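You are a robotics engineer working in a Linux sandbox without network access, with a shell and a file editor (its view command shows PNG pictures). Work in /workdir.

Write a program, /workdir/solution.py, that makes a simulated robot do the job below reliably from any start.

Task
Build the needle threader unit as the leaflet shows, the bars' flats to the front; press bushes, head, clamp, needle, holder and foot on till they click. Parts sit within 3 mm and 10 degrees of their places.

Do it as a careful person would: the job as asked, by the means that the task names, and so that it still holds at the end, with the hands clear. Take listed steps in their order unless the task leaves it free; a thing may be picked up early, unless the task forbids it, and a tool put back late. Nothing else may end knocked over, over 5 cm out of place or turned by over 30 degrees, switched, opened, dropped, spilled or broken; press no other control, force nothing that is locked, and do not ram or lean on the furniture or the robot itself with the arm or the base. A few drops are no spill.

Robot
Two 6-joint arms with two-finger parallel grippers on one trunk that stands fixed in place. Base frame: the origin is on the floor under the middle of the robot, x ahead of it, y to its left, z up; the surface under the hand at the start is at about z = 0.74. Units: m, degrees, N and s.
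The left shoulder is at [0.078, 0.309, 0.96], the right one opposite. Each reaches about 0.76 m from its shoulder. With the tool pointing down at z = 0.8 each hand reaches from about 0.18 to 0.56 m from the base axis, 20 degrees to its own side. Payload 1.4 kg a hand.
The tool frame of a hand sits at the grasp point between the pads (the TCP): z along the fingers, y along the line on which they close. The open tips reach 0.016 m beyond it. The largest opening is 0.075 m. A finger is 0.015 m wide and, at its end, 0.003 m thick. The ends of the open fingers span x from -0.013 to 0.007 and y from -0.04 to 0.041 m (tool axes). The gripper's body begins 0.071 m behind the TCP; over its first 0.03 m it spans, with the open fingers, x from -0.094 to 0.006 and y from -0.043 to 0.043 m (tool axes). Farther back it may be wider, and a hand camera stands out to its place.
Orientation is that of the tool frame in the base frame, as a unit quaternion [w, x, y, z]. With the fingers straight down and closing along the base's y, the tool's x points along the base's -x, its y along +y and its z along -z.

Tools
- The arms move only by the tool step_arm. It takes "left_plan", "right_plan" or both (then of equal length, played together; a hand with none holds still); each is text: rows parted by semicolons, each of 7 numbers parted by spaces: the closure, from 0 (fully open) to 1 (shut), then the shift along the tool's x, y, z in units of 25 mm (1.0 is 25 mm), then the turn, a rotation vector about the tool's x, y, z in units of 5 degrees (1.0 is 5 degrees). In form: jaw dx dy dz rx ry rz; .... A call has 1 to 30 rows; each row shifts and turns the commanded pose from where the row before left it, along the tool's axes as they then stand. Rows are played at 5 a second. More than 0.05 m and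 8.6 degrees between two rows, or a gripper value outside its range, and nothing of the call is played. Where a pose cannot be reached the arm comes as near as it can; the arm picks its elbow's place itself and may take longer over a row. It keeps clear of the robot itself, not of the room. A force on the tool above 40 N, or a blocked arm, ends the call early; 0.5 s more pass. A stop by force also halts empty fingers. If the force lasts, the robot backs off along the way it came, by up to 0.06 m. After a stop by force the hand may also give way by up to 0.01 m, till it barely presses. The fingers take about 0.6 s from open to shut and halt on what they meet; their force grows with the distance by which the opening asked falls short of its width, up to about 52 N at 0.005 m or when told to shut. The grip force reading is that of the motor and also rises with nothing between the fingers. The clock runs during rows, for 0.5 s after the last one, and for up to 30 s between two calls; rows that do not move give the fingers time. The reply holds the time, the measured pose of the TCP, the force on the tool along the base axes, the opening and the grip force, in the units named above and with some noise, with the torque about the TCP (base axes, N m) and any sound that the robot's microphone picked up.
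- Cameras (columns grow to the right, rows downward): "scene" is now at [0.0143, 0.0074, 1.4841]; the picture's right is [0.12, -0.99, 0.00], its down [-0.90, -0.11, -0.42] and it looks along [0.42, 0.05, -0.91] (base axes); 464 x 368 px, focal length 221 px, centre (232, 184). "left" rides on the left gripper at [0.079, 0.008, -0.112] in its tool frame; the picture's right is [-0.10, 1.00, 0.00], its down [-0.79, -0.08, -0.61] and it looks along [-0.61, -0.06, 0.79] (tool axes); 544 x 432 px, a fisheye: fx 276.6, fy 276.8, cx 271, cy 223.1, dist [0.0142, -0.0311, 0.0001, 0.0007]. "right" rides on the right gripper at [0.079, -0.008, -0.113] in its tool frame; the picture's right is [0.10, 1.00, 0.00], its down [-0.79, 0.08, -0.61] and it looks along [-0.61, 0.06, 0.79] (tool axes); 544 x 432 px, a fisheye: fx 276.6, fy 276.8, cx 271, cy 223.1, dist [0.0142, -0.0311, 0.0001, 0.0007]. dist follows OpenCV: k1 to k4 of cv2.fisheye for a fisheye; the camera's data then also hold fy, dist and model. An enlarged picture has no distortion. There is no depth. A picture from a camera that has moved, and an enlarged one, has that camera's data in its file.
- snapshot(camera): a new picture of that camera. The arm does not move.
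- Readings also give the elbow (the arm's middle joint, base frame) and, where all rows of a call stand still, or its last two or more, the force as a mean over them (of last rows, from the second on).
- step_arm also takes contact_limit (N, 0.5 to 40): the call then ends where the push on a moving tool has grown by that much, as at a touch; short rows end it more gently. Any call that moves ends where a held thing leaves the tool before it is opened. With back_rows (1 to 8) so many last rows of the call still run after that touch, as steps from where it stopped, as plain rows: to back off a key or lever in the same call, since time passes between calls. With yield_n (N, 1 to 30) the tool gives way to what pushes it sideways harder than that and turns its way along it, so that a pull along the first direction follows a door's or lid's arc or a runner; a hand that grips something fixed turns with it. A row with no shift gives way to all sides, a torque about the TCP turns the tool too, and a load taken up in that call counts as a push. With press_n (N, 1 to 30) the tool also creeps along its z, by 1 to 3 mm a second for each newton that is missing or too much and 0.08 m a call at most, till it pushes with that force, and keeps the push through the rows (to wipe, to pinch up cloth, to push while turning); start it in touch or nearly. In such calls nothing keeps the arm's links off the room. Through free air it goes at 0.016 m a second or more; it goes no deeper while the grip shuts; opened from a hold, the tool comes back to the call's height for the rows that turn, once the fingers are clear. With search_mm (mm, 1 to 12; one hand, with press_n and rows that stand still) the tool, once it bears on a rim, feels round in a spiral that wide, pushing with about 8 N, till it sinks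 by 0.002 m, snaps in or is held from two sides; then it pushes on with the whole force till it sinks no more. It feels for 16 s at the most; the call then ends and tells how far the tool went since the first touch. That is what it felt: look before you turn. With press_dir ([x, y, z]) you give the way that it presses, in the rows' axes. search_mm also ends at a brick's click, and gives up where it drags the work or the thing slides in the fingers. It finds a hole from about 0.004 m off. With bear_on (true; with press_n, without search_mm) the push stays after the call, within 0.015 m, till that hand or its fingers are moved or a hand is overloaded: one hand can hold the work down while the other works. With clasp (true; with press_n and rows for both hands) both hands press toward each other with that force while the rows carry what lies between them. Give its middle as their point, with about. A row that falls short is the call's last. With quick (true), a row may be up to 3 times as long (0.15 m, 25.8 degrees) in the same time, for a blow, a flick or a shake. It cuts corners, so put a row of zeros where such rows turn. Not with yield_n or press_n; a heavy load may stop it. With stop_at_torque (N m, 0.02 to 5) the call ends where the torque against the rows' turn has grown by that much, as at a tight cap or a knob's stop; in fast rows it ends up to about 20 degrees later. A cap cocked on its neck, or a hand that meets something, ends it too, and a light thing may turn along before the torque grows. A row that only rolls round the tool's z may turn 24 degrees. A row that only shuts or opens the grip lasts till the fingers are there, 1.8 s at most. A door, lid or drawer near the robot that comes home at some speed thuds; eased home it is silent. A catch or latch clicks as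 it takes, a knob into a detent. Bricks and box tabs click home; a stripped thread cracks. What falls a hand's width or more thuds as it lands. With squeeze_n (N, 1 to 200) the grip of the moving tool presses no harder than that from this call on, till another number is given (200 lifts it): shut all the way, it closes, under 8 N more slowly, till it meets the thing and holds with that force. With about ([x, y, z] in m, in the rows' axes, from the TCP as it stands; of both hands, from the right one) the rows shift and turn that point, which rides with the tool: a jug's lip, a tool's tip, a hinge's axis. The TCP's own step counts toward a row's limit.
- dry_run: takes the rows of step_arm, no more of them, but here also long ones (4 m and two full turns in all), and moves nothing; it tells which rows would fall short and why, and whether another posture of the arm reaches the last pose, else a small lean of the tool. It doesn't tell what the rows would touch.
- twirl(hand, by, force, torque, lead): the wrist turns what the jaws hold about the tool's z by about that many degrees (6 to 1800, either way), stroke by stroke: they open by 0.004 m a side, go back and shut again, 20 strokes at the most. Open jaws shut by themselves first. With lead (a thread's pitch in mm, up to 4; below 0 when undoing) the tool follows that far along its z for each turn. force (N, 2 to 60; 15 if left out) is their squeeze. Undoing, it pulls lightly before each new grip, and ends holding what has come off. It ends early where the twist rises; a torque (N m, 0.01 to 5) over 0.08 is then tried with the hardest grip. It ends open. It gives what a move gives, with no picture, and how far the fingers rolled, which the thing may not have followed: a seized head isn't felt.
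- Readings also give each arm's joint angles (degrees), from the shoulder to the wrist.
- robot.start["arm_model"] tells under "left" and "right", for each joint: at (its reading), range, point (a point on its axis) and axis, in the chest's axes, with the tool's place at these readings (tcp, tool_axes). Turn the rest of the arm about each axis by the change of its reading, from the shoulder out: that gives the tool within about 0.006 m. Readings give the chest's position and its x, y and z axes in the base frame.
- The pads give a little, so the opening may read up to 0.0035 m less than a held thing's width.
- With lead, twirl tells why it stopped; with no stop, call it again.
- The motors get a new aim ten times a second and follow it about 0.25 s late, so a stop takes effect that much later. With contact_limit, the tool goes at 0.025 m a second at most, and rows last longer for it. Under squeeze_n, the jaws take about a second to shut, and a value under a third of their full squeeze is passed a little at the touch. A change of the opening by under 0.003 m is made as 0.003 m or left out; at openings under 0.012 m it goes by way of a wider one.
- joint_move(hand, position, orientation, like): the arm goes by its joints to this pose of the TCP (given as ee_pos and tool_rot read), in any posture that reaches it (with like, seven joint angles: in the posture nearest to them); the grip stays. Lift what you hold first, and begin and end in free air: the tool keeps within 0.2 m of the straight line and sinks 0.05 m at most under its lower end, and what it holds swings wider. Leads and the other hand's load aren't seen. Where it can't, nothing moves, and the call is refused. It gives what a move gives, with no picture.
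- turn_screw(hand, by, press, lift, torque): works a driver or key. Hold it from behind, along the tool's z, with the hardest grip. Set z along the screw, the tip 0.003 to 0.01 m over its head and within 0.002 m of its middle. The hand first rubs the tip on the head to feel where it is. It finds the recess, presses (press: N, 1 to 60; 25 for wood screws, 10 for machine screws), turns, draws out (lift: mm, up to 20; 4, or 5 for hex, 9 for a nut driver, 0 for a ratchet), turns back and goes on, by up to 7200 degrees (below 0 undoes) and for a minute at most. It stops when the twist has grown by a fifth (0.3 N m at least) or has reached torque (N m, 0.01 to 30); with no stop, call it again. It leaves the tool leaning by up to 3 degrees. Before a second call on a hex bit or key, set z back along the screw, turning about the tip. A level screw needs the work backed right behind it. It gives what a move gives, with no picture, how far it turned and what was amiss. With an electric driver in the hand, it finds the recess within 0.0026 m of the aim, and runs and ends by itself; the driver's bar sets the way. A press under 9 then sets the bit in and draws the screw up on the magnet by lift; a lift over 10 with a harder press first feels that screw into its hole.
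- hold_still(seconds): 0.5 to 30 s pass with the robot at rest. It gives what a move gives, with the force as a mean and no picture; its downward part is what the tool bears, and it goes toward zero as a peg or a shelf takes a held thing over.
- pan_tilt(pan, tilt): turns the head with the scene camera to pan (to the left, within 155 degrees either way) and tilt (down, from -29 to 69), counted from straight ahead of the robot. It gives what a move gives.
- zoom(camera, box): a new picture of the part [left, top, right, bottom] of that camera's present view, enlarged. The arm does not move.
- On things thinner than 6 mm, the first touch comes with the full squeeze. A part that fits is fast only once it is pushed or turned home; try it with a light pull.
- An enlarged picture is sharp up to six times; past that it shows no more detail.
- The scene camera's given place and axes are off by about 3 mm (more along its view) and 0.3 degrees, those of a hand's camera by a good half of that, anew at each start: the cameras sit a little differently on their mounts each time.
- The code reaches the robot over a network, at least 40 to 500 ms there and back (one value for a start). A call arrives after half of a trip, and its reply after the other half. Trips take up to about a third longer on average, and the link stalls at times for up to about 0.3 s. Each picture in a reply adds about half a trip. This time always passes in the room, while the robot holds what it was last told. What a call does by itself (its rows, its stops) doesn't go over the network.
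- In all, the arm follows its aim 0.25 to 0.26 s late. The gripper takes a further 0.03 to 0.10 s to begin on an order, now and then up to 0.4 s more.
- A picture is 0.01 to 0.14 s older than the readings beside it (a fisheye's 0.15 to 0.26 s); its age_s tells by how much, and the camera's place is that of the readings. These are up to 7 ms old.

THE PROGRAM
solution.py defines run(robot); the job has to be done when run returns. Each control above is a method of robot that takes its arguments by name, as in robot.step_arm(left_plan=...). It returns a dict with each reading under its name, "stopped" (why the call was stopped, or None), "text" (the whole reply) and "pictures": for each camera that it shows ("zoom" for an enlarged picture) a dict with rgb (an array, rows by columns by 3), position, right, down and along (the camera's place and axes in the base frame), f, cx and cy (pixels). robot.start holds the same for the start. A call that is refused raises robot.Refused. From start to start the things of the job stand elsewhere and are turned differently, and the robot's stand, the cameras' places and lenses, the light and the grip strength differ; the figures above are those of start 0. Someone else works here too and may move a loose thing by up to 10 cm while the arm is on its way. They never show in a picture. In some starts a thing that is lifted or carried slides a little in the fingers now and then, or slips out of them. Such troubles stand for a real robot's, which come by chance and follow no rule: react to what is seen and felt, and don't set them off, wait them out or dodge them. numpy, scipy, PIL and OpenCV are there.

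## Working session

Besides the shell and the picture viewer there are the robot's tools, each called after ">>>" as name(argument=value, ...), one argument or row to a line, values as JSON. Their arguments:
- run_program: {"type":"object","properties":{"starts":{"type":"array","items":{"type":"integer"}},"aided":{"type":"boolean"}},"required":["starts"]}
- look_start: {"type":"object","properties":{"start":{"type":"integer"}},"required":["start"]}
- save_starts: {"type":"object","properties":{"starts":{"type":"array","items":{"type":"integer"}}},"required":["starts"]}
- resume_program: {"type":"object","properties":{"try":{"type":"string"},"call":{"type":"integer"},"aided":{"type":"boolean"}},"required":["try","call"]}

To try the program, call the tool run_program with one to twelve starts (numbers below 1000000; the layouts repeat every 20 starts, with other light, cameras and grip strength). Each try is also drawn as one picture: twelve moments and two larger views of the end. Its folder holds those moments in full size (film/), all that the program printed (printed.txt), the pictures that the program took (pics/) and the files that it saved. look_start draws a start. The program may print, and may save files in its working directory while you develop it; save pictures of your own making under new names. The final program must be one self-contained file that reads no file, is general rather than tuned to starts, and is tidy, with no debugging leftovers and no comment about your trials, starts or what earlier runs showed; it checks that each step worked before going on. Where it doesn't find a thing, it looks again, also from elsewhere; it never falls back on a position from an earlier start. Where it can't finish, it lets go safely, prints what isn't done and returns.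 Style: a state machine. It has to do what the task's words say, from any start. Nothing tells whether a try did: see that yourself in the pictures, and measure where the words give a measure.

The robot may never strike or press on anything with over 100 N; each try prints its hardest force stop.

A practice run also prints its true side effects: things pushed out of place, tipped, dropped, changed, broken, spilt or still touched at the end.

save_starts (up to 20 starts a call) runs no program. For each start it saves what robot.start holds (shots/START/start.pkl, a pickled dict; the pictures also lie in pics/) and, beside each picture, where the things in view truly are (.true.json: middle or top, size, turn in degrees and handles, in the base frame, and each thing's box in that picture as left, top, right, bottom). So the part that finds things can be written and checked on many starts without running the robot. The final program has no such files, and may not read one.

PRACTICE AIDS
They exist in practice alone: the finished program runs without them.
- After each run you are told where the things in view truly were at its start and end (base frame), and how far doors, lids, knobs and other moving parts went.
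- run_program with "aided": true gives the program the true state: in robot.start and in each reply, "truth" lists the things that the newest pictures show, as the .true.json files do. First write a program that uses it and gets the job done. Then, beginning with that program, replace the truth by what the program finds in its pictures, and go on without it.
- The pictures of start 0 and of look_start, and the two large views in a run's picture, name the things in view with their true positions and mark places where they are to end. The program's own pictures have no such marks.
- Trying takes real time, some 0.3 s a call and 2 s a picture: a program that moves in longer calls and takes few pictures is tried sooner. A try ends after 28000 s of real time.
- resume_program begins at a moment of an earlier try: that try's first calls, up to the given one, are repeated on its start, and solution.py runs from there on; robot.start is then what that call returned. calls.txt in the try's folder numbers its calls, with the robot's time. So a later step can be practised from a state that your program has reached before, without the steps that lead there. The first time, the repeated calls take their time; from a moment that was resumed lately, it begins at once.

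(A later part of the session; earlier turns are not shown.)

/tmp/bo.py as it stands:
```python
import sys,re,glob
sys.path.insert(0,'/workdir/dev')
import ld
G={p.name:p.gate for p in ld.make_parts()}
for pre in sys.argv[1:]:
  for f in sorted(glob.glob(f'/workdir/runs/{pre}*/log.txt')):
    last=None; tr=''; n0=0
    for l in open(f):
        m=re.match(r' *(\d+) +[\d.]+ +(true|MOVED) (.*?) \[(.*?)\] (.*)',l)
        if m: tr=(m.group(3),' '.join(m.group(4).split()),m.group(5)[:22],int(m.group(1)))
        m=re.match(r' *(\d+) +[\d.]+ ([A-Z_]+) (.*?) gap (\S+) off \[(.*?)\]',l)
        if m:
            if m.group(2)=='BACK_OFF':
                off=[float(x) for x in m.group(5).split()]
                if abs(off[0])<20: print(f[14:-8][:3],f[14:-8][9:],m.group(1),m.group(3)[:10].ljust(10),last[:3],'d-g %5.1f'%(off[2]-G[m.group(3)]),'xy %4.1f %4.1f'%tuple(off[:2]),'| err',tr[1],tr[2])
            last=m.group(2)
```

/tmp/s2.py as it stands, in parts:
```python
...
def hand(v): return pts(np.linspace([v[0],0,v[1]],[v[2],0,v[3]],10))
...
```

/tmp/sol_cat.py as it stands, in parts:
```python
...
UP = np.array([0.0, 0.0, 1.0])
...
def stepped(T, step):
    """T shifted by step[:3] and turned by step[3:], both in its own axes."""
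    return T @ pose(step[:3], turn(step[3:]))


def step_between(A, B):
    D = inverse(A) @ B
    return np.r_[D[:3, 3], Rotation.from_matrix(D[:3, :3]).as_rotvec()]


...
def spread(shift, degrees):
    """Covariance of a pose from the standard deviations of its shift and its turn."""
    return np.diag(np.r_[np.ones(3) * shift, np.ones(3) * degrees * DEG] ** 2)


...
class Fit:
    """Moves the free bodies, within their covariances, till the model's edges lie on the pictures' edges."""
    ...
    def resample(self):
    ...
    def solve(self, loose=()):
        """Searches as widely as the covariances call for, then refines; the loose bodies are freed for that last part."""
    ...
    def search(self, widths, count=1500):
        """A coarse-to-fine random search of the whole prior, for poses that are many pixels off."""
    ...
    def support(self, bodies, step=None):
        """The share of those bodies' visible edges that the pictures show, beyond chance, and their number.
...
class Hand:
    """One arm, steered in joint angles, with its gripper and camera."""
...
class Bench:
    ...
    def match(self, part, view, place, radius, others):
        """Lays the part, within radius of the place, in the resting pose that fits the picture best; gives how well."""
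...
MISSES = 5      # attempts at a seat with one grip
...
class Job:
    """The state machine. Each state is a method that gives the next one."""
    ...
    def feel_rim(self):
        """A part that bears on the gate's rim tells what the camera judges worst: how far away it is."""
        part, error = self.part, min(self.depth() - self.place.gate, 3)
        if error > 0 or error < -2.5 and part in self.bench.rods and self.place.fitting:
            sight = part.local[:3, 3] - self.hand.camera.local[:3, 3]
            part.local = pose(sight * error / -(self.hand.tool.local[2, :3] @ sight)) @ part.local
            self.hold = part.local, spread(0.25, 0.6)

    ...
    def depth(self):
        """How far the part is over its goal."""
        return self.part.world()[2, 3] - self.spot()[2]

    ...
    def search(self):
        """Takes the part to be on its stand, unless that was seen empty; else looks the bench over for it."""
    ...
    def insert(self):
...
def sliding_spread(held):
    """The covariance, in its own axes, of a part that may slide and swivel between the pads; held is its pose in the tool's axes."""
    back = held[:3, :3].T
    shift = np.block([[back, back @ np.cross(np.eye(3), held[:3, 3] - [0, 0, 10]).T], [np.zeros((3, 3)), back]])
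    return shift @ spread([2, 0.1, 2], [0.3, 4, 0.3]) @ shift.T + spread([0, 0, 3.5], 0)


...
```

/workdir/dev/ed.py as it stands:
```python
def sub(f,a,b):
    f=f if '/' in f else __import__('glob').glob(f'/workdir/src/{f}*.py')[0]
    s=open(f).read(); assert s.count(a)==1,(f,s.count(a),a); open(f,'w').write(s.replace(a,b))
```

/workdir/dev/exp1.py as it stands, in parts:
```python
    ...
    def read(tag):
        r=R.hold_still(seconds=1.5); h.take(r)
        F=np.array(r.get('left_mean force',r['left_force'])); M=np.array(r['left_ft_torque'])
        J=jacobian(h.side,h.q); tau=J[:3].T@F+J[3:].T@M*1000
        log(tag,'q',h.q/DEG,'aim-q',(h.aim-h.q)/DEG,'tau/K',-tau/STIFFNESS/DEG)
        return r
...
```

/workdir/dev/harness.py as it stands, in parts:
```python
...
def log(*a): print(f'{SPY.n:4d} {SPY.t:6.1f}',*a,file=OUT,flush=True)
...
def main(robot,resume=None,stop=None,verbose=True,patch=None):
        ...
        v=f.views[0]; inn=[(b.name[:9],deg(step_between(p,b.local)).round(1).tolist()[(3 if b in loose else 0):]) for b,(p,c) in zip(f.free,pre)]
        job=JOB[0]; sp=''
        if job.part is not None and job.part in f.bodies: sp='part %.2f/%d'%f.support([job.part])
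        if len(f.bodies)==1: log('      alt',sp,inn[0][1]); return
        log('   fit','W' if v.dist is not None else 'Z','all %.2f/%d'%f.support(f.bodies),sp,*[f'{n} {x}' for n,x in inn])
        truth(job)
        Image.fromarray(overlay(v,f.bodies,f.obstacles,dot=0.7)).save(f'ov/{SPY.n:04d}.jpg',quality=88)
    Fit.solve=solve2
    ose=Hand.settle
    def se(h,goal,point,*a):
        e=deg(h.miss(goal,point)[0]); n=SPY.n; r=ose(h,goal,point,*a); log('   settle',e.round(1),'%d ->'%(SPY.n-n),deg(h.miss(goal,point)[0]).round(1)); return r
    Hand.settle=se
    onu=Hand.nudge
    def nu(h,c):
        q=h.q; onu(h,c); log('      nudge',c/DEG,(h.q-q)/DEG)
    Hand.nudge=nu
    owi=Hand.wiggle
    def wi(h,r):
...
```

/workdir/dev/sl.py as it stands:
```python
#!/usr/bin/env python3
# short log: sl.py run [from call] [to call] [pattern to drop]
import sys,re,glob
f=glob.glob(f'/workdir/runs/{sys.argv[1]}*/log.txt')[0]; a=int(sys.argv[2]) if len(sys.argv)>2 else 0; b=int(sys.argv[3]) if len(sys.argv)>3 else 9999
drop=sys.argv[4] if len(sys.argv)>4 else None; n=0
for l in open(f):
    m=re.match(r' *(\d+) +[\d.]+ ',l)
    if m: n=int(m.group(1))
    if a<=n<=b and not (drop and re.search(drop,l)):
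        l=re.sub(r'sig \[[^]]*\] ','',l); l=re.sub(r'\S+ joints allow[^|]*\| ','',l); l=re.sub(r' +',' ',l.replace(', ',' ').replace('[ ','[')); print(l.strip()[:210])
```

```bash
cd /workdir; sed -n 95,237p src/s6*
```

```text
    def view(self, camera=None, box=None):
        if box is None:
            picture = self.robot.snapshot(camera='scene')['pictures']['scene']
        else:
            picture = self.robot.zoom(camera='scene', box=box)['pictures']['zoom']
        return View(picture, camera or Body('head', camera_pose(picture)))

    def face(self, place):
        self.robot.pan_tilt(pan=np.arctan2(place[1], place[0]) / DEG, tilt=min(np.arctan2(730, np.hypot(*place[:2])) / DEG, 68))

    def close_up(self, whole, place, width):
        return self.view(whole.camera, whole.box_round(place, width, 0.79))

    def guess_board(self, view):
        """A rough pose of the board from the green patch that is most like it."""
        red, green, blue = cv2.GaussianBlur(view.image, (0, 0), 1).transpose(2, 0, 1)
        guesses = []
        for limit in np.linspace(-0.04, 0.1, 8):
            mask = (green - red > limit * (green + red)) & (green > 1.1 * blue)
            _, labels, stats, _ = cv2.connectedComponentsWithStats(mask.astype(np.uint8))
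            for k in np.flatnonzero(stats[1:, cv2.CC_STAT_AREA] > 1500) + 1:
                points = view.on_level(np.argwhere(labels == k)[:, ::-1] + 0.5, BOARD_HEIGHT)[:, :2].astype(np.float32)
                yaw = ((cv2.minAreaRect(points)[2] + 45) % 90 - 45) * DEG
                (near, right), (far, left) = np.percentile(points @ about(2, yaw)[:2, :2], [0.2, 99.8], axis=0)
                misfit = abs(left - right - 606) + max(far - near - 290, 0.3 * (290 - far + near))
                guesses.append((misfit, pose(about(2, yaw) @ [far - 118, (left + right) / 2, BOARD_HEIGHT], about(2, yaw))))
        return min(guesses, key=lambda guess: guess[0], default=(np.inf, None))

    def find_board(self):
        for pan, tilt in ((0, 60), (25, 58), (-25, 58), (0, 45)):
            self.robot.pan_tilt(pan=pan, tilt=tilt)
            whole = self.view()
            misfit, guess = self.guess_board(whole)
            if misfit < 80:
                self.board.local, self.board.cov = guess, spread([12, 12, 2], [0.2, 0.2, 2])
                fit = Fit([self.close_up(whole, guess[:3, 3], 170)], self.things(), self.things() + [self.plate], [self.board])
                fit.search([8, 4, 2])
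                fit.refine([2, 1.5, 1, 1])
                if fit.support([self.stands, self.frame])[0] > 0.2:
                    self.board.local = upright(self.board.local)
                    return True
        return False

    # loose parts

    def scale(self, view):
        """Pixels to the mm on the bench, in the middle of the picture."""
        return view.focal[0] / np.linalg.norm(view.on_level(view.size / 2, BOARD_HEIGHT) - view.world()[:3, 3])

    def contrast(self, view):
        """A map, from 0 to 1, of how much each pixel stands out from its surroundings."""
        if 'contrast' not in view.maps:
            smooth = cv2.GaussianBlur(view.rgb, (0, 0), 0.8)
            change = np.log(smooth + 15.0) - np.log(cv2.medianBlur(smooth, min(2 * int(23 * self.scale(view)) + 1, 255)) + 15.0)
            light = change.mean(2)
            colour = np.linalg.norm(change - light[..., None], axis=2)
            view.maps['contrast'] = np.clip(np.maximum(np.abs(light) / 0.3, colour / 0.16) - 0.5, 0, 1)
        return view.maps['contrast']

    def strangers(self, view, others):
        """Pixels at which something lies that the model does not explain, the most marked first."""
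        scale = self.scale(view)
        frame = view.cover([self.frame], 4) & ~view.cover([self.deck]) | view.cover([self.on_deck], 4)
        known = view.cover(others + [self.stands, self.plate] + self.things()[3:], 4) | frame & ~bronze(view.image)
        for solid in self.board.shape.solids[0], self.room.shape.solids[1]:
            for ring in solid.points.reshape(2, -1, 3):
                cv2.polylines(known, [view.project(carry(self.board.local, ring)).astype(np.int32)], True, 1, 3)
        marked = cv2.GaussianBlur(self.contrast(view) * (1 - known), (0, 0), 4 * scale)
        rows, columns = np.nonzero((marked > 0.1) & (marked == cv2.dilate(marked, np.ones((int(14 * scale) | 1,) * 2))))
        return np.c_[columns, rows][np.argsort(-marked[rows, columns])] + 0.5

    def match(self, part, view, place, radius, others):
        """Lays the part, within radius of the place, in the resting pose that fits the picture best; gives how well."""
        around = others + [body for body in self.things(part) if body is self.board or body.shape.reaches(body.world(), place, 110)]
        part.parent, part.cov = None, spread(1.5, 6)
        grid = np.mgrid[-1:1:17j, -1:1:17j, 0:1].reshape(3, -1).T * radius
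        width = max(round(np.ptp(view.project(place + grid[:2]), axis=0).max()), 2)
        trials = []
        for rest, floor in product(resting_poses(part), (TABLE, MAT, BASE)):
            middle, level = carry(rest, sum(part.shape.bounds) / 2), self.board.local[2, 3] + floor
            spot = view.on_level(view.project(place), level + middle[2])
            possible = self.floor_under(spot + grid) == floor
            for yaw in range(0, 1 if part.plain and abs(rest[2, 2]) > 0.99 else 360, 15) if possible.any() else ():
                part.local = pose(spot, about(2, yaw * DEG)) @ pose(-middle) @ rest
                found = view.samples([part], [part] + around)
                if len(found['owner']) > 8:
                    pixels, normals, _ = view.linearise(found['points'], found['along'], [], [])
                    shifts = view.project(spot + grid[possible]) - view.project(spot)
                    u, v = np.clip(pixels + shifts[:, None], 0, view.size - 1).astype(int).transpose(2, 0, 1)
                    scores = view.closeness(width)[View.bins(normals), v, u] @ found['weight'] / (found['weight'].sum() + 10)
                    trials.append((scores.max(), pose(grid[possible][scores.argmax()]) @ part.local))
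        results = [(0, part.local)]
        for _, part.local in sorted(trials, key=lambda trial: -trial[0])[:6]:
            part.cov = lying_spread(part.local, radius / 8, 6)
            fit = Fit([view], [part], [part] + around, [part])
            fit.refine([width, width / 2 + 0.5, 1.5, 1])
            fit.resample()
            share, count = fit.support([part])
            filled = np.average(self.contrast(view), weights=view.cover([part]) + 1e-9)
            results.append((share * count / (count + 15) * min(filled / 0.4, 1), part.local))
        quality, part.local = max(results, key=lambda result: result[0])
        return quality

    def patches(self):
        """Places round which enlarged pictures cover the board and the table near it."""
        return carry(self.board.local, [(x, y, 0) for x in (-110, 100) for y in (-235, 0, 235)])

    def overview(self, others):
        """Pictures of all patches from the head."""
        self.face(self.board.local[:3, 3])
        whole = self.view()
        whole.camera.cov = spread(6, 0.4)
        views = [self.close_up(whole, place, 110) for place in self.patches()]
        fit = Fit(views, self.things(), self.things() + others + [self.plate], [whole.camera])
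        fit.search([10, 6, 3])
        fit.refine([2, 1.5, 1, 1])
        return views

    def scan(self, part, views, others):
        """The poses at which the pictures may show the loose part, the likeliest first."""
        finds = []
        for view in views:
            pixels = [pixel for pixel in self.strangers(view, others) if view.contains(pixel, 12) and
                      ('bush' not in part.name or bronze(cv2.getRectSubPix(view.image, (15, 15), tuple(pixel))).mean() > 0.25)]
            places = [view.on_level(pixel, BOARD_HEIGHT + 4) for pixel in pixels]
            places = [place for place in places if self.off_board(place) < 110 and carry(inverse(self.board.local), place)[0] < 190]
            for place in places[:10]:
                finds.append((self.match(part, view, place, 9, others) + 0.08 * (tilt(part.local) < 10), part.local))
        places = [place for quality, place in sorted(finds, key=lambda find: -find[0]) if quality > 0.25]
        return [place for k, place in enumerate(places)
                if all(np.linalg.norm(place[:3, 3] - better[:3, 3]) > 22 for better in places[:k])]


def lying_spread(T, shift, degrees):
    """The covariance, in its own axes, of a pose that is only free to slide and swivel on a level surface."""
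    back = block_diag(T[:3, :3].T, T[:3, :3].T)
    return back @ spread([shift, shift, 0.3], [1.5, 1.5, degrees]) @ back.T


def bronze(image):
    red, green, blue = image.transpose(2, 0, 1)
    return (red > 1.12 * green) & (green > 1.45 * blue)
```

```bash
cd /workdir; cat > /tmp/al.py <<'E'
import sys,re,glob
import numpy as np
tot=0
for pre in sys.argv[1:]:
  for f in sorted(glob.glob(f'/workdir/runs/{pre}*/log.txt')):
    sup=None; tr=None; pend=None
    for l in open(f):
        m=re.search(r'fit [WZ] all \S+ part (\S+)/(\d+)',l)
        if m: sup=(float(m.group(1)),int(m.group(2)))
        m=re.match(r' *(\d+) +[\d.]+ +(true|MOVED) (.*?) \[(.*?)\] (.*)',l)
        if m:
            e=np.array([float(x) for x in m.group(4).split()])
            if pend and pend[0]==m.group(3):
                if np.linalg.norm(e-pend[1])>1.3 and np.linalg.norm(e)<9 and np.linalg.norm(pend[1])<9: print(f[14:17],f[23:-8],pend[2],pend[0][:10].ljust(10),'%.2f/%d -> %s'%(*pend[3],pend[4]),pend[1],'=>',e,'BAD' if np.linalg.norm(e)>np.linalg.norm(pend[1]) else '')
                pend=None
            tr=(m.group(3),e,m.group(1))
        m=re.search(r'alt part (\S+)/(\d+) (.*)',l)
        if m and tr:
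            tot+=1
            if float(m.group(1))>sup[0]+0.05: pend=(tr[0],tr[1],tr[2],sup,m.group(1)+' '+m.group(3).replace(',',''))
        if 'RELEASE' in l or 'BACK_OFF' in l: pend=None
print(tot)
E
python3 /tmp/al.py 039 040 043 049 052 054 | cut -c1-170 | tail -50
```

```text
039 423 471 presser sp 0.13/360 -> 0.28 [3.0 1.1 -0.8 1.0 -3.7 -0.0] [ 2.1  0.9 -1.4] => [-2.  -0.   1.7] 
039 426 658 holder     0.18/133 -> 0.56 [0.6 -0.1 -2.8 0.0 -2.1 0.1] [-0.1 -0.3 -2.8] => [-0.5  0.1  0.5] 
043 461 287 return spr 0.07/191 -> 0.13 [0.7 -0.1 1.9 0.1 -2.1 -0.0] [-0.4  0.8  0.4] => [ 0.5 -0.2  0.4] 
043 463 185 needle bar 0.81/148 -> 0.87 [-2.4 -0.7 2.1 -0.4 1.6 -0.2] [-0.1 -0.1 -0.2] => [1.1 0.  0.4] BAD
043 468 652 holder     0.17/116 -> 0.47 [0.5 -0.1 -3.0 0.1 0.1 0.1] [ 0.1  0.5 -3.3] => [-0.2  0.6  0.2] 
043 470 846 head       0.15/106 -> 0.33 [-0.0 2.3 -0.3 0.2 0.0 0.5] [ 0.4  0.4 -0.9] => [0.4 0.3 0.4] 
043 472 263 presser sp 0.06/288 -> 0.18 [0.2 0.1 -1.4 -0.5 2.3 0.0] [-1.3 -0.5 -1.4] => [ 0.1 -0.2 -1.4] 
043 472 264 presser sp 0.07/222 -> 0.27 [-0.3 -0.1 -1.1 -0.4 1.5 -0.0] [ 0.1 -0.2 -1.4] => [-0.3 -0.3  0.4] 
052 470 180 presser ba 0.41/179 -> 0.53 [-0.1 0.3 0.1 0.4 0.3 -0.1] [-0.8  0.2 -0.4] => [-1.2  1.1  0.7] BAD
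052 482 608 holder     0.09/116 -> 0.43 [0.3 -0.1 -2.0 -0.2 -2.3 0.0] [ 0.7 -0.5 -1.9] => [ 0.2 -0.4  0.5] 
052 486 370 presser sp 0.19/264 -> 0.35 [2.0 -3.7 -0.6 -4.0 -1.9 0.0] [ 2.3 -0.4 -0.9] => [-1.8  0.6  1.2] 
052 493 364 presser sp 0.15/332 -> 0.23 [-0.4 0.8 -0.9 -2.3 -1.1 -0.0] [-0.1  0.2 -0.4] => [ 1.3 -0.5  0.6] BAD
052 493 403 return spr 0.22/190 -> 0.29 [0.4 -0.2 2.0 0.1 -1.3 0.0] [-0.4 -0.6 -0.6] => [-0.2 -0.1 -3.1] BAD
052 493 404 return spr 0.52/260 -> 0.59 [-0.9 -0.0 -1.9 -0.3 1.9 -0.0] [-0.2 -0.1 -3.1] => [-0.1 -0.7 -0.4] 
054 528 770 needle     0.26/22 -> 0.74 [3.1 -0.0 -1.5 0.8 -3.4 -0.1] [-0.  -0.8  0.4] => [-2.3 -0.1  1.8] BAD
054 533 677 clamp      0.50/120 -> 0.56 [0.6 -0.0 -0.8 0.3 1.4 -0.2] [ 0.6 -1.2 -0.8] => [ 0.6  0.1 -0.7] 
054 535 434 return spr 0.15/256 -> 0.48 [-4.9 1.5 2.7 -0.0 0.8 -0.0] [1.  5.9 2.5] => [-0.1  0.7  0.3] 
2794
```

```bash
cd /workdir; python3 /tmp/bo.py 036 037 038 039 040 043 | grep -v "ENG d-g  [- ]0\.[0-4]" | cut -c1-130 | tail -60
```

```text
036 301 529 needle     ENG d-g   1.0 xy  0.5 -1.8 | err -0.8 -0.6 -1. yaw -2/-2 tilt 1/0 
036 301 544 needle     ENG d-g   1.2 xy  0.0 -1.7 | err -0.3 -0.9 -0.9 yaw 0/-0 tilt 1/0 
036 301 559 needle     ENG d-g   1.1 xy  0.6 -1.7 | err 0. -0.6 -0.9 yaw 0/-0 tilt 1/0 
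036 302 701 holder     ENG d-g  -1.1 xy  0.7 -0.9 | err 0.5 0.3 0.5 yaw 0/0 tilt 0/0 
036 308 644 clamp      ENG d-g   0.5 xy  2.9  0.2 | err 0.7 0.2 0.3 yaw -1/-1 tilt 0/0 
036 316 111 front bush PRE d-g  -6.0 xy -0.4  0.3 | err 0.5 -0.1 -0.4 yaw 12/-16 tilt 1/1 
036 316 139 front bush PRE d-g  -5.9 xy -0.3  0.3 | err 0.5 -0.2 0.5 yaw 12/-16 tilt 1/1 
036 316 163 front bush PRE d-g  -5.9 xy -0.2  0.3 | err 0.3 -0.2 -0.5 yaw 13/-15 tilt 1/1 
036 316 186 front bush PRE d-g  -5.7 xy -0.3  0.3 | err 0.4 -0.2 0.3 yaw 12/-16 tilt 1/1 
036 316 319 needle bar ENG d-g   1.8 xy  4.2  2.7 | err 2.2 0.8 -2.4 yaw 0/-1 tilt 1/1 
036 316 334 needle bar ENG d-g   2.2 xy  4.8  4.2 | err 1.5 0.6 -2. yaw 1/1 tilt 1/1 
036 316 350 needle bar ENG d-g   2.2 xy  2.8  0.8 | err 1.7 0.4 -1.7 yaw 1/0 tilt 1/1 
036 316 370 needle bar ENG d-g   2.0 xy  3.8  3.1 | err 2.9 1.1 -2.3 yaw 1/0 tilt 1/1 [401.
036 316 391 needle bar ENG d-g   2.1 xy  2.3  1.6 | err 2.6 0.5 -1.8 yaw 0/-1 tilt 0/0 
036 316 813 needle     ENG d-g   0.9 xy  0.1  2.3 | err 0.7 1.3 -1. yaw 1/0 tilt 0/0 
038 415 514 head       ENG d-g  -1.0 xy -0.3 -1.9 | err 0.7 1.3 0.3 yaw 13/1 tilt 1/1 
038 419 479 head       ENG d-g  -0.5 xy  0.2 -2.4 | err 0.2 0.3 0.2 yaw 0/-0 tilt 1/1 
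038 419 497 head       ENG d-g  -0.8 xy  0.0 -2.6 | err -0.6 1. 0.9 yaw 2/1 tilt 0/1 
039 422 585 head       ENG d-g  -1.1 xy -0.1 -1.4 | err 0.4 0. -0.5 yaw -1/-1 tilt 1/1 
039 422 611 head       ENG d-g  -0.9 xy -0.7 -2.4 | err 0.4 0. -0.4 yaw 1/0 tilt 1/1 
039 423 186 presser ba INS d-g  -6.6 xy -1.4  0.6 | err -1.6 -1.4 6.5 yaw -1/1 tilt 1/0 
039 423 209 presser ba INS d-g  -6.7 xy -0.1  0.9 | err -1.8 -0.5 6.6 yaw -2/-0 tilt 2/0 
039 423 225 presser ba INS d-g  -6.4 xy -0.5  1.0 | err -1.7 -0.3 6.6 yaw -2/0 tilt 2/1 
039 423 246 presser ba INS d-g  -6.7 xy  0.6  0.1 | err -1.9 -0.7 6. yaw -2/0 tilt 2/1 
039 423 266 presser ba INS d-g  -6.6 xy -0.0 -0.1 | err -1.9 -1.2 6.6 yaw -3/1 tilt 2/0 Traceback (most recent call last):
  File "/tmp/bo.py", line 15, in <module>
    if abs(off[0])<20: print(f[14:-8][:3],f[14:-8][9:],m.group(1),m.group(3)[:10].ljust(10),last[:3],'d-g %5.1f'%(off[2]-G[m.group(3)]),'xy %4.1f %4.1f'%tuple(off[:2]),'| err',tr[1],tr[2])
                                                                                                                                                                                ~~^^^
IndexError: string index out of range
```

```bash
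cd /workdir/dev; cat > /tmp/e1.py <<'E'
from ed import sub
sub('s8','''    def feel_rim(self):
        """A part that bears on the gate's rim tells what the camera judges worst: how far away it is."""
        part, error = self.part, min(self.depth() - self.place.gate, 3)
        if error > 0 or error < -2.5 and part in self.bench.rods and self.place.fitting:
''','''    def feel_rim(self, pushed=False):
        """A part that bears on the gate's rim tells what the camera judges worst: how far away it is.

        One that seems just past the gate may be jammed in it, unless a push or several attempts have got it no farther.
        """
        part, error = self.part, min(self.depth() - self.place.gate, 3)
        least = -3 if pushed or self.misses % MISSES == 2 else 0
        if error > least or error < -2.5 and part in self.bench.rods and self.place.fitting:
''')
sub('s8','''        return self.release if hand.clicks > 0 or self.depth() < 0.55 * part.gate else self.back_off
''','''        if hand.clicks > 0 or self.depth() < 0.55 * part.gate:
            return self.release
        self.feel_rim(pushed=True)
        return self.back_off
''')
E
PYTHONPATH=. python3 /tmp/e1.py; cd ..; cat dev/ld.py | head -20; ls runs/054_start528/ck | sed -n '/needle/p' | head -20
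cat > solution.py <<'E'
import sys; sys.path.insert(0,'/workdir/dev'); import harness
def run(robot): harness.main(robot,resume='/workdir/runs/054_start528/ck/0792_press_needle.pkl',stop=lambda j,s:s=='choose')
E
```

```text
import glob,pickle,json,time,sys
from PIL import Image, ImageDraw
SRC=''.join(open(f).read() for f in sorted(glob.glob(__import__('os').environ.get('SRCDIR','/workdir/src')+'/s[0-9]*.py')))
open('/tmp/sol_cat.py','w').write(SRC)
exec(compile(SRC,'/tmp/sol_cat.py','exec'))
np.set_printoptions(precision=2,suppress=True,linewidth=200)
def overlay(view,bodies,obst=None,scale=1,dot=0,col=None,gain=1):
    im=cv2.resize(np.clip(view.rgb*float(gain),0,255).astype(np.uint8),None,fx=scale,fy=scale,interpolation=cv2.INTER_CUBIC)
    s=view.samples(bodies,bodies if obst is None else obst)
    if len(s['owner']):
        u=view.project(s['points'])
        pl,st=view.edges_across(*view.linearise(s['points'],s['along'],[],[])[:2],4)
        hit=(st*(np.abs(pl)<1.25)).sum(1)>0.3
        for p,h in zip(u*scale-0.5,hit):
            c=col or ((0,255,0) if h else (255,0,0))
            if dot: cv2.circle(im,(int(p[0]*16),int(p[1]*16)),int(dot*16),c,-1,cv2.LINE_AA,4)
            else: im[int(round(p[1])),int(round(p[0]))]=c
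    return im
def tile(ims,cols,path,labels=None):
    H=max(i.shape[0] for i in ims);W=max(i.shape[1] for i in ims)
0232_plan_needle_bar.pkl
0237_grasp_needle_bar.pkl
0248_carry_needle_bar.pkl
0251_align_needle_bar.pkl
0270_choose_needle_bar.pkl
0739_plan_needle.pkl
0744_grasp_needle.pkl
0753_carry_needle.pkl
0756_align_needle.pkl
0792_press_needle.pkl
0798_carry_needle.pkl
0801_align_needle.pkl
0812_press_needle.pkl
0818_carry_needle.pkl
0821_align_needle.pkl
0833_press_needle.pkl
0839_carry_needle.pkl
0842_align_needle.pkl
0854_press_needle.pkl
0860_carry_needle.pkl
```

>>> resume_program(
  try="054_start528",
  call=792,
  aided=true,
)

```text
start 528: the program ran to its end; ended at 1702 s after 30 calls; force stops 0; side effects: none; picture: runs/055_start528/film.png
truly, at the start (base frame, m): threader shaft middle [0.57, 0.14, 0.812], turned -90.0 degrees; needle bar middle [0.571, -0.13, 0.818], turned -90.0 degrees; presser bar middle [0.571, -0.195, 0.835], turned -90.0 degrees; oil ring middle [0.5, -0.13, 0.764], turned -90.0 degrees; presser spring middle [0.5, -0.195, 0.778], turned -90.0 degrees; presser collar middle [0.5, -0.26, 0.765], turned -90.0 degrees; return spring middle [0.57, 0.205, 0.772], turned -90.0 degrees; threader lever middle [0.5, 0.155, 0.766], turned -90.0 degrees; stop collar middle [0.5, 0.23, 0.765], turned -90.0 degrees; bronze bush middle [0.635, 0.248, 0.748], turned 91.0 degrees; bronze bush middle [0.394, 0.079, 0.761], turned -95.0 degrees; threader head middle [0.444, 0.136, 0.767], turned -90.0 degrees; needle clamp middle [0.44, -0.136, 0.77], turned -90.0 degrees; foot holder middle [0.438, -0.195, 0.771], turned -90.0 degrees; zigzag foot middle [0.435, -0.26, 0.765], turned -90.0 degrees; head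 frame middle [0.5, 0.005, 0.818], turned -90.0 degrees
truly, at the end (base frame, m): threader shaft middle [0.492, 0.021, 0.838], turned -92.0 degrees; needle bar middle [0.499, -0.007, 0.844], turned -90.0 degrees; presser bar middle [0.518, -0.007, 0.861], turned -91.0 degrees; oil ring middle [0.498, -0.007, 0.861], turned -104.0 degrees; presser spring middle [0.518, -0.007, 0.874], turned -104.0 degrees; presser collar middle [0.518, -0.007, 0.895], turned -75.0 degrees; return spring middle [0.492, 0.021, 0.86], turned -165.0 degrees; threader lever middle [0.492, 0.036, 0.876], turned -92.0 degrees; stop collar middle [0.492, 0.022, 0.883], turned -119.0 degrees; bronze bush middle [0.498, -0.007, 0.849], turned 58.0 degrees; bronze bush middle [0.517, -0.007, 0.849], turned -110.0 degrees; threader head middle [0.496, 0.018, 0.893], turned -90.0 degrees; needle clamp middle [0.498, -0.013, 0.91], turned -90.0 degrees; machine needle middle [0.498, -0.007, 0.931], turned -89.0 degrees; foot holder middle [0.438, -0.195, 0.771], turned -90.0 degrees; zigzag foot middle [0.435, -0.26, 0.765], turned -90.0 degrees
```

```bash
cd /workdir; python3 dev/sl.py 055_start528 792 830 'nudge|settle|real|slide|fit |alt' | cut -c1-140; echo; python3 dev/sl.py 054_start535 292 308 'nudge|settle|real|alt' | cut -c1-170
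```

```text
792 1649.0 PRESS needle gap 0.8 off [1.37 0.94 6.09] tilt [-1.85 0.12] yaw 1.9
793 1650.8 push depth 6.1 xy [0.4 1.6] tilt [-1.7 0. ] M [0. -0.02 0. ] F [1.1 1.5 8.1]
794 1652.8 push depth 6.0 xy [0.3 0.4] tilt [-1.5 0.2] M [0.01 -0.09 -0.01] F [-2.5 -2.1 6.1]
795 1655.3 push depth 6.0 xy [-0.3 1.2] tilt [-1.5 0.2] M [0.02 -0.02 0.01] F [-0.9 -1.2 8.7]
796 1656.9 push depth 6.3 xy [1.3 -1.1] tilt [-1.6 0.1] M [0. -0.04 -0.01] F [-0.1 -0.7 -0.4]
797 1656.9 BACK_OFF needle gap 0.8 off [-1.53 -0.39 7.71] tilt [-1.55 0.29] yaw 1.8
797 1656.9 LIFT needle gap 0.8 off [-1.53 -0.39 7.71] tilt [-1.55 0.29] yaw 1.8 hold [0.36 -0.27 -0.55 0.26 -3.17 -0.08]
798 1660.7 CARRY needle gap 0.8 off [-1.64 0.81 24.07] tilt [-1.58 0.17] yaw 2.0
801 1662.8 ALIGN needle gap 0.8 off [0.89 -2.44 21.03] tilt [-0.22 0.22] yaw -0.1 hold [0.33 -0.24 -0.68 0.34 -3.29 -0.08]
812 1681.8 ENGAGE needle gap 0.8 off [0.49 0.4 12.77] tilt [0.47 -0.37] yaw 1.4
813 1683.5 push depth 6.3 xy [-0.2 -0.1] tilt [1.1 0.1] M [-0.02 0. -0.01] F [-1.1 -0.9 0.3]
814 1685.2 push depth 6.2 xy [0. -0.5] tilt [1.1 0.1] M [-0.02 0.04 0.03] F [0.5 0.5 3.1]
815 1686.9 push depth 6.0 xy [0.1 -0.1] tilt [1.1 0.1] M [-0.03 0.04 0.03] F [-1.9 -1.1 3. ]
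816 1690.4 wiggle 0.5 depth 6.0 -> 2.0 [-0.29 1.31 -3.96] F [-1.7 -1.5 1.4]
816 1690.4 INSERT needle gap 0.8 off [0.09 0.94 2.02] tilt [1.22 0.46] yaw 1.5
817 1692.9 PRESS needle gap 0.8 off [0.83 0.91 2.21] tilt [0.05 -0.35] yaw 0.2
818 1694.5 !! step_arm None heard: snap
818 1694.5 push depth 0.6 xy [-0. 1.1] tilt [0.2 -0.3] M [-0.01 -0.01 0.03] F [1.4 2.2 11.2]
819 1696.0 push depth 0.7 xy [0.1 1.6] tilt [0. -0.3] M [-0.04 -0.04 0.01] F [-0.2 -1.6 0.6]
819 1696.0 RELEASE needle gap 0.8 off [0.5 1.48 0.7 ] tilt [0.04 -0.33] yaw 0.3
821 1701.1 CHECK needle
822 1701.1 stopped by harness

292 550.0 fit Z all 0.65/1935 part 0.70/162 left [-0.5 0.3 0.2 -0.1 -0.0 -0.1] shaft [-0.1 -0.1 -0.1 0.0 0.2 0.2] presser b [-0.0 0.1 -2.6] needle ba [0.1 -0.0 -0.3]
292 550.0 true shaft [-0.8 1. 0.7] yaw 0/-0 tilt 1/1
296 554.2 fit Z all 0.63/1735 part 0.70/167 left [-0.1 0.2 0.2 0.0 -0.0 -0.1] shaft [-0.1 -0.1 -0.1 0.0 0.2 0.2] presser b [-0.0 0.1 -2.8] needle ba [0.0 -0.0 -0.4]
296 554.2 true shaft [-0.9 0.4 0.6] yaw 0/-1 tilt 1/1
296 554.2 ENGAGE shaft gap 3.2 off [0.27 -0.72 73.68] tilt [0.25 -0.69] yaw -0.6
297 556.2 push depth 68.3 xy [-1.1 -0.1] tilt [0.8 -1.1] M [0. -0.02 0.02] F [-0.2 0.9 0.9]
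298 557.6 push depth 67.3 xy [0.1 -0.1] tilt [0.8 -1.2] M [0.04 0.03 -0.03] F [-1.5 1.6 1.7]
298 557.6 INSERT shaft gap 3.2 off [0.06 -0.12 67.28] tilt [0.81 -1.16] yaw -0.6
299 560.5 slide 15 miss [0.77 1.17 1.4 -0.12 0.21 0.17] F [1. -0.5 0.1] gap 3.2
300 562.2 !! step_arm stopped in row 7 (left hand): the held thing left the tool; the commanded pose is now the measured one stopped in row 7 (left hand): the held thing 
302 564.0 TROUBLE stopped in row 7 (left hand): the held thing left the tool; the commanded pose is now the measured one
302 564.0 RECOVER shaft
303 565.1 RELEASE shaft gap 0.0 off [0.15 -0.72 40.07] tilt [0.05 0.02] yaw 0.0
305 569.8 slide 35 miss [0.36 -1.53 1.52 -0.27 0.13 -0.1 ] F [-0.5 0.2 -0.2] gap 15.0
305 569.8 CHECK shaft
306 569.8 fit Z all 0.59/1778 part 0.51/226 left [0.2 0.7 0.5 -0.1 0.0 0.0] shaft [-0.1 -0.9 -0.2 -0.5 1.1 3.0] presser b [0.1 0.2 -1.9] needle ba [0.1 -0.1 0.2]
306 569.8 MOVED shaft [-0.4 0.3 9.6] yaw 2/3 tilt 4/1 [343. 21. 847.]
306 569.8 CHOOSE shaft
306 569.8 PLAN presser spring
306 569.8 APPROACH presser spring right (30 20) (15 20) at [350. -196. 763.]
```

```bash
cd /workdir; python3 dev/sl.py 054_start535 306 470 'nudge|settle|real|alt|slide|fit |true (presser|return)' | cut -c1-150 | head -70; sed -n 1,60p dev/ov.py | head -20; python3 dev/ov.py 054_start535 2 296 306
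```

```text
306 569.8 MOVED shaft [-0.4 0.3 9.6] yaw 2/3 tilt 4/1 [343. 21. 847.]
306 569.8 CHOOSE shaft
306 569.8 PLAN presser spring
306 569.8 APPROACH presser spring right (30 20) (15 20) at [350. -196. 763.]
313 594.2 GRASP presser spring
319 605.0 LIFT presser spring gap 12.0 off [-16.79 -187.9 -95.78] tilt [-0.02 0. ] yaw -0.0 hold [0.22 0.16 0.71 -0.04 -0.04 -0.36]
320 608.8 CARRY presser spring gap 12.0 off [-15.12 -186.77 -61.52] tilt [-0.25 -0.06] yaw 0.0
323 615.0 ALIGN presser spring gap 12.0 off [-1.07 1.75 100.74] tilt [0.5 -0.14] yaw -14.4 hold [0.12 0.24 0.62 -0.08 0.35 -0.37]
331 625.7 ENGAGE presser spring gap 12.0 off [0.57 0.08 91.3 ] tilt [-0.05 0.51] yaw -12.0
332 627.8 push depth 83.3 xy [0.5 -0.4] tilt [0.7 1.4] M [0. 0. 0.] F [-1.6 -1.7 0. ]
332 627.8 INSERT presser spring gap 12.0 off [0.61 -0.32 83.33] tilt [0.65 1.37] yaw -12.0
338 644.2 RELEASE presser spring gap 12.0 off [0.49 0.76 0.39] tilt [-0.29 -0.1 ] yaw -15.0
340 650.1 CHECK presser spring
341 650.1 CHOOSE presser spring
341 650.1 PLAN return spring
341 650.1 APPROACH return spring left (-15 35) (-90 35) at [420. 204. 763.]
347 672.9 MOVED shaft [1.8 0.4 9.3] yaw 2/0 tilt 4/1 [343. 21. 847.]
348 672.9 GRASP return spring
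359 689.5 LIFT return spring gap 8.7 off [78.1 183.65 -87.75] tilt [0.2 -0.61] yaw -0.0 hold [0.51 0.08 0.04 0.65 0.12 0.41]
360 692.8 CARRY return spring gap 8.7 off [79.06 183.34 -59.27] tilt [-0.06 -0.57] yaw -0.0
362 699.6 MOVED shaft [-0.6 0.1 9.3] yaw 2/-1 tilt 4/1 [343. 21. 847.]
363 699.6 ALIGN return spring gap 9.0 off [-3.04 3.77 60.6 ] tilt [-0.43 -0.29] yaw -74.4 hold [0.41 -0.01 -0.03 0.57 0.15 0.42]
424 785.9 ENGAGE return spring gap 9.0 off [4.12 -3.42 55.33] tilt [-0.55 0.56] yaw -77.5
425 788.1 push depth 54.3 xy [4.3 -2.4] tilt [-0.4 0.6] M [0.1 0.02 0.01] F [-2.9 2.3 5.2]
426 789.5 push depth 53.8 xy [5.3 -4.4] tilt [-0.3 0.8] M [0.06 -0.01 -0.01] F [-3.3 2.7 5.1]
427 790.9 push depth 53.5 xy [5.4 -4.8] tilt [-0.2 1. ] M [0.04 0.03 0.01] F [-2.8 3. 7.3]
428 794.1 wiggle 0.5 depth 53.5 -> 53.5 [0.36 -0.9 -0.04] F [-2.4 2.7 6.7]
429 797.3 wiggle 1.2 depth 53.5 -> 53.6 [-0.62 -1.31 0.16] F [-2.7 1.9 6. ]
430 800.5 wiggle 2 depth 53.6 -> 53.6 [0.94 0.78 0.02] F [-1.7 2. 5.4]
430 800.5 BACK_OFF return spring gap 9.0 off [ 5.81 -12.75 50.65] tilt [-0.1 1.31] yaw -77.7
430 800.5 LIFT return spring gap 9.0 off [ 5.81 -12.75 50.65] tilt [-0.1 1.31] yaw -77.7 hold [6.17 -1.85 -3.14 0.62 0.11 0.43]
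431 802.5 CARRY return spring gap 9.0 off [ 5.8 -13.44 58.71] tilt [-0.13 1.19] yaw -77.8
433 804.4 MOVED return spring [0.7 5.7 2.7] yaw -74/-75 tilt 0/0 [343. 26. 925.]
434 804.4 ALIGN return spring gap 9.0 off [0.41 4.28 64.91] tilt [-0.15 -0.8 ] yaw -75.1 hold [1.28 -0.41 -0.42 0.61 0.89 0.43]
449 824.0 ENGAGE return spring gap 9.0 off [1.35 -0.69 51.28] tilt [0.06 0.28] yaw -76.9
450 825.4 push depth 46.8 xy [0.3 0.2] tilt [0.6 -0. ] M [0.05 0. 0. ] F [-0.9 1.2 1.7]
451 826.8 push depth 45.6 xy [0.1 0.2] tilt [0.7 -0.1] M [0.01 0. 0.01] F [-1.5 1.3 1.9]
452 828.2 push depth 45.5 xy [0.2 0.4] tilt [0.8 -0.1] M [0.04 -0.06 0. ] F [-1.5 1.6 3.4]
453 831.4 wiggle 0.5 depth 45.5 -> 45.4 [-0.54 0.23 -0.12] F [-2.9 2.4 3.9]
454 834.6 wiggle 1.2 depth 45.4 -> 45.2 [-0.57 0.47 -0.18] F [-2.5 2.1 3.5]
455 837.9 wiggle 2 depth 45.2 -> 45.2 [0.44 0.57 -0. ] F [-2.6 2.4 2.5]
455 837.9 BACK_OFF return spring gap 9.0 off [0.16 1.61 45.18] tilt [1.28 -0.28] yaw -76.7
455 837.9 LIFT return spring gap 9.0 off [0.16 1.61 45.18] tilt [1.28 -0.28] yaw -76.7 hold [0.66 -0.13 -0.1 0.55 0.67 0.4 ]
456 840.5 CARRY return spring gap 9.0 off [-0.05 1.79 61.45] tilt [1.2 -0.4] yaw -76.7
459 842.3 ALIGN return spring gap 9.0 off [1.03 -0.52 60.25] tilt [-0.09 -0.14] yaw -74.8 hold [0.74 -0.21 -0.11 0.49 0.75 0.48]
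#!/usr/bin/env python3
# ov.py run cols n1 n2 ...   (r prefix: raw picture)
import sys,glob,cv2,numpy as np
d=glob.glob(f'/workdir/runs/{sys.argv[1]}*')[0]; cols=int(sys.argv[2]); ims=[]
for n in sys.argv[3:]:
    f=sorted(glob.glob(d+'/ov/*.jpg'),key=lambda p:abs(int(p[-8:-4])-int(n)))[0]
    im=cv2.imread(f)[::-1,::-1].copy(); cv2.putText(im,f[-8:-4],(3,16),0,0.55,(255,0,255),2); ims.append(im)
H=max(i.shape[0] for i in ims);W=max(i.shape[1] for i in ims)
M=np.zeros((H*((len(ims)+cols-1)//cols),W*cols,3),np.uint8)
for k,i in enumerate(ims): M[(k//cols)*H:(k//cols)*H+i.shape[0],(k%cols)*W:(k%cols)*W+i.shape[1]]=i
cv2.imwrite('/tmp/a.png',M)
```

View /tmp/a.png

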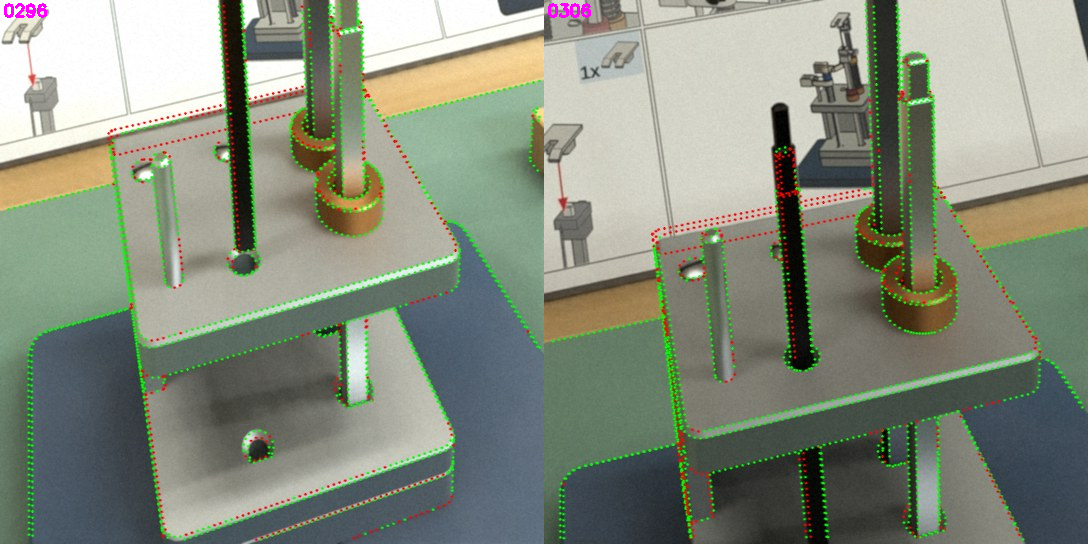

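```bash
cd /workdir/dev; cat > /tmp/e2.py <<'E'
from ed import sub
sub('s8','''    def see_held(self, whole=False):
''','''    def reconsider(self, fit, start, cov):
        """Fits the part to the same picture from another start; keeps that pose if it shows clearly better, and tells so."""
        part = self.part
        first, old = (part.local, part.cov), Fit(fit.views, [part], fit.obstacles, [part])
        part.local, part.cov = start, cov
        new = Fit(fit.views, [part], fit.obstacles, [part])
        new.solve()
        second, step = (part.local, new.cov), step_between(first[0], part.local)
        gained = new.support([part], step)
        part.local = first[0]
        lost = old.support([part], step)
        better = gained[0] > lost[0] + 0.1 + 3 / (min(gained[1], lost[1]) + 1)
        part.local, part.cov = second if better else first
        return better

    def see_held(self, whole=False):
''')
sub('s8','''        steady, other = part.local, Fit(fit.views, [part], fit.obstacles, [part])
        part.local, part.cov = self.hold[0], self.hold[1] + sliding_spread(steady)
        sliding = Fit(fit.views, [part], fit.obstacles, [part])
        sliding.solve()
        slid, step = part.local, step_between(steady, part.local)
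        gained = sliding.support([part], step)
        part.local = steady
        lost = other.support([part], step)
        if gained[0] > lost[0] + 0.1 + 3 / (min(gained[1], lost[1]) + 1):
            part.local, self.hold = slid, (slid, sliding.cov + spread(0.3, 0.6))
            return sliding.support([part])[0]
        return other.support([part])[0]
''','''        if self.reconsider(fit, self.hold[0], self.hold[1] + sliding_spread(part.local)):
            self.hold = part.local, part.cov + spread(0.3, 0.6)
        fit.resample()
        return fit.support([part])[0]
''')
sub('s8','''                break
        offset = step_between(seated, part.local)
''','''                break
        if part in self.bench.rods:
            self.reconsider(fit, stepped(part.local, np.r_[SOCKET * UP, 0, 0, 0]), spread([0.3, 0.3, 1], [1, 1, 3]))
        offset = step_between(seated, part.local)
''')
sub('s8','''TRIES = 30 ''','''SOCKET = 9      # how much too high a rod stands that has missed its lower hole
TRIES = 30 ''')
E
PYTHONPATH=. python3 /tmp/e2.py
python3 - <<'E'
s=open('/workdir/dev/harness.py').read()
if 'RECONSIDER' not in s:
    s=s.replace("    ose=Hand.settle\n","""    ore=Job.reconsider; osu=Fit.support
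    def re_(j,fit,a,b):
        got=[]
        def su(f,bodies,step=None):
            r=osu(f,bodies,step)
            if step is not None: got.append('%.2f/%d'%r)
            return r
        Fit.support=su
        try: r=ore(j,fit,a,b)
        finally: Fit.support=osu
        if r or NOW[0]=='check': log('      RECONSIDER',NOW[0],j.part.name,r,'new, old:',*got)
        return r
    Job.reconsider=re_
    ose=Hand.settle
""",1)
    open('/workdir/dev/harness.py','w').write(s)
E
cd ..; ls runs/054_start535/ck | grep shaft
cat > solution.py <<'E'
import sys; sys.path.insert(0,'/workdir/dev'); import harness
def run(robot): harness.main(robot,resume='/workdir/runs/054_start535/ck/0302_recover_shaft.pkl',stop=lambda j,s:s=='choose')
E
```

```text
0266_plan_shaft.pkl
0274_grasp_shaft.pkl
0283_carry_shaft.pkl
0287_align_shaft.pkl
0302_recover_shaft.pkl
0306_choose_shaft.pkl
```

>>> resume_program(
  try="054_start535",
  call=302,
  aided=true,
)

```text
start 535: the program ran to its end; ended at 634 s after 32 calls; force stops 0; side effects: none; picture: runs/056_start535/film.png
truly, at the start (base frame, m): threader shaft middle [0.42, 0.14, 0.812], turned -90.0 degrees; needle bar middle [0.421, -0.13, 0.818], turned -90.0 degrees; presser bar middle [0.421, -0.195, 0.835], turned -90.0 degrees; oil ring middle [0.35, -0.13, 0.764], turned -90.0 degrees; presser spring middle [0.35, -0.195, 0.778], turned -90.0 degrees; presser collar middle [0.35, -0.26, 0.765], turned -90.0 degrees; return spring middle [0.42, 0.205, 0.772], turned -90.0 degrees; threader lever middle [0.35, 0.155, 0.766], turned -90.0 degrees; stop collar middle [0.35, 0.23, 0.765], turned -90.0 degrees; bronze bush middle [0.486, -0.071, 0.748], turned 15.0 degrees; bronze bush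 middle [0.367, -0.095, 0.761], turned 57.0 degrees; threader head middle [0.294, 0.136, 0.767], turned -90.0 degrees; needle clamp middle [0.29, -0.136, 0.77], turned -90.0 degrees; foot holder middle [0.288, -0.195, 0.771], turned -90.0 degrees; zigzag foot middle [0.285, -0.26, 0.765], turned -90.0 degrees; head frame middle [0.35, 0.005, 0.818], turned -90.0 degrees
truly, at the end (base frame, m): threader shaft middle [0.343, 0.021, 0.838], turned -92.0 degrees; needle bar middle [0.349, -0.007, 0.844], turned -90.0 degrees; presser bar middle [0.368, -0.007, 0.861], turned -91.0 degrees; oil ring middle [0.35, -0.13, 0.764], turned -90.0 degrees; presser spring middle [0.35, -0.195, 0.778], turned -90.0 degrees; presser collar middle [0.35, -0.26, 0.765], turned -90.0 degrees; return spring middle [0.42, 0.205, 0.772], turned -90.0 degrees; threader lever middle [0.35, 0.155, 0.766], turned -90.0 degrees; stop collar middle [0.35, 0.23, 0.765], turned -90.0 degrees; bronze bush middle [0.348, -0.007, 0.849], turned 41.0 degrees; bronze bush middle [0.367, -0.007, 0.849], turned 62.0 degrees; threader head middle [0.295, 0.136, 0.767], turned -90.0 degrees; needle clamp middle [0.29, -0.136, 0.77], turned -90.0 degrees; foot holder middle [0.288, -0.195, 0.771], turned -90.0 degrees; zigzag foot middle [0.285, -0.26, 0.765], turned -90.0 degrees; head frame middle [0.35, 0.005, 0.818], turned -90.0 degrees
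```

```bash
cd /workdir; python3 dev/sl.py 056_start535 302 340 'nudge|settle|real' | cut -c1-160
```

```text
302 564.0 RECOVER shaft
303 565.3 RELEASE shaft gap 0.0 off [0.42 -0.7 40.17] tilt [0.03 0.04] yaw 0.1
305 569.9 slide 35 miss [-0.63 -1.96 1.54 -0.29 0.13 -0.27] F [0. 0.4 -0.7] gap 15.0
305 569.9 CHECK shaft
306 569.9 fit Z all 0.60/1797 part 0.51/232 left [0.3 0.5 0.4 -0.0 0.0 0.1] shaft [-0.1 -0.9 0.6 -0.5 1.2 2.4] presser b [0.1 0.2 -1.8] needle ba [0.0 -0.1 0.3]
306 569.9 MOVED shaft [-0.4 0.4 8.8] yaw 2/3 tilt 4/1 [343. 21. 847.]
306 569.9 alt part 0.70/257 [0.0 -0.1 -1.0 0.0 0.8 2.1]
306 569.9 RECONSIDER check shaft True new old: 0.52/29 0.18/30
306 569.9 PLAN shaft
306 569.9 APPROACH shaft right (16 30) (16 30) at [342. 19. 789.]
313 597.4 fit W all 0.62/2344 part 0.63/146 right [-0.1 0.8 -0.0 -0.0 0.0 -0.1] presser b [0.0 0.1 2.6] needle ba [0.2 -0.0 -0.2]
313 597.4 true shaft [-1.4 0.4 0.8] yaw 2/5 tilt 4/2
314 597.4 fit Z all 0.56/1712 part 0.23/234 right [0.2 -0.2 0.5 -0.1 -0.0 0.0] presser b [0.0 0.0 1.0] needle ba [0.1 -0.0 0.1]
314 597.4 true shaft [-1.4 0.4 0.8] yaw 2/5 tilt 4/2
314 597.4 GRASP shaft
315 600.7 slide 20 miss [-0.24 -0.3 -1.24 0.06 0.26 0.08] F [0.4 0.8 1.4] gap 14.5
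316 603.4 slide 15 miss [-0.3 1.45 0.93 0.42 -0. 0.12] F [0.1 -0.2 -0.3] gap 14.5
320 607.0 fit Z all 0.55/1532 part 0.15/243 right [0.1 0.1 0.4 -0.0 0.0 0.0] presser b [0.0 0.1 2.3] needle ba [0.2 -0.1 0.0]
320 607.0 true shaft [-1.4 0.4 0.8] yaw 2/5 tilt 4/2
324 612.3 fit Z all 0.64/1528 part 0.62/192 right [-0.5 -1.1 0.1 0.1 -0.1 0.0] shaft [-1.1 0.3 1.1 -0.1 -0.4 -4.5] presser b [-0.1 -0.0 2.0] needle ba [0.1 -0.1
324 612.3 true shaft [0.1 0.2 -0.4] yaw -7/0 tilt 3/2
324 612.3 INSERT shaft gap 3.5 off [-1.03 -0.8 9.71] tilt [1.5 0.62] yaw -0.0
325 615.2 slide 11 miss [-1.16 0.53 -8.38 -0.36 0.39 0.03] F [0.2 0.5 2.2] gap 3.5
329 622.6 wiggle 0.5 depth 7.0 -> 6.8 [0.92 -0.92 -0.24] F [-3.2 -1.9 3.1]
330 625.9 wiggle 1.2 depth 6.8 -> 6.4 [-0.95 0.89 -0.4 ] F [-2.1 -2. 1.5]
331 629.1 wiggle 2 depth 6.4 -> 5.5 [0.23 -0.37 -0.86] F [-1.9 -1.8 3.3]
331 629.1 RELEASE shaft gap 3.5 off [1.26 0.16 5.51] tilt [-0.36 -0.1 ] yaw 0.0
333 633.7 slide 35 miss [-1.22 0.98 0.31 -0. 0.1 0.26] F [0.5 -0.2 0. ] gap 14.5
333 633.7 CHECK shaft
334 633.7 fit Z all 0.64/1732 part 0.78/241 right [0.7 0.2 -0.3 0.0 0.0 -0.0] shaft [0.1 -0.0 -0.9 -0.2 0.5 0.7] presser b [-0.1 -0.0 2.0] needle ba [0.0 -0.0 -
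334 633.7 true shaft [0.1 -0.2 1.2] yaw -2/1 tilt 0/1
334 633.7 alt part 0.52/262 [0.0 0.0 -0.3 -0.1 0.3 -0.6]
334 633.7 RECONSIDER check shaft False new old: 0.02/32 0.41/33
334 633.7 stopped by harness
```

```bash
cd /workdir; rm -rf /tmp/src_057; cp -r src /tmp/src_057; cp dev/full.py solution.py; cat solution.py
```

```text
import sys; sys.path.insert(0,'/workdir/dev')
import harness
def run(robot):
    harness.main(robot)
```

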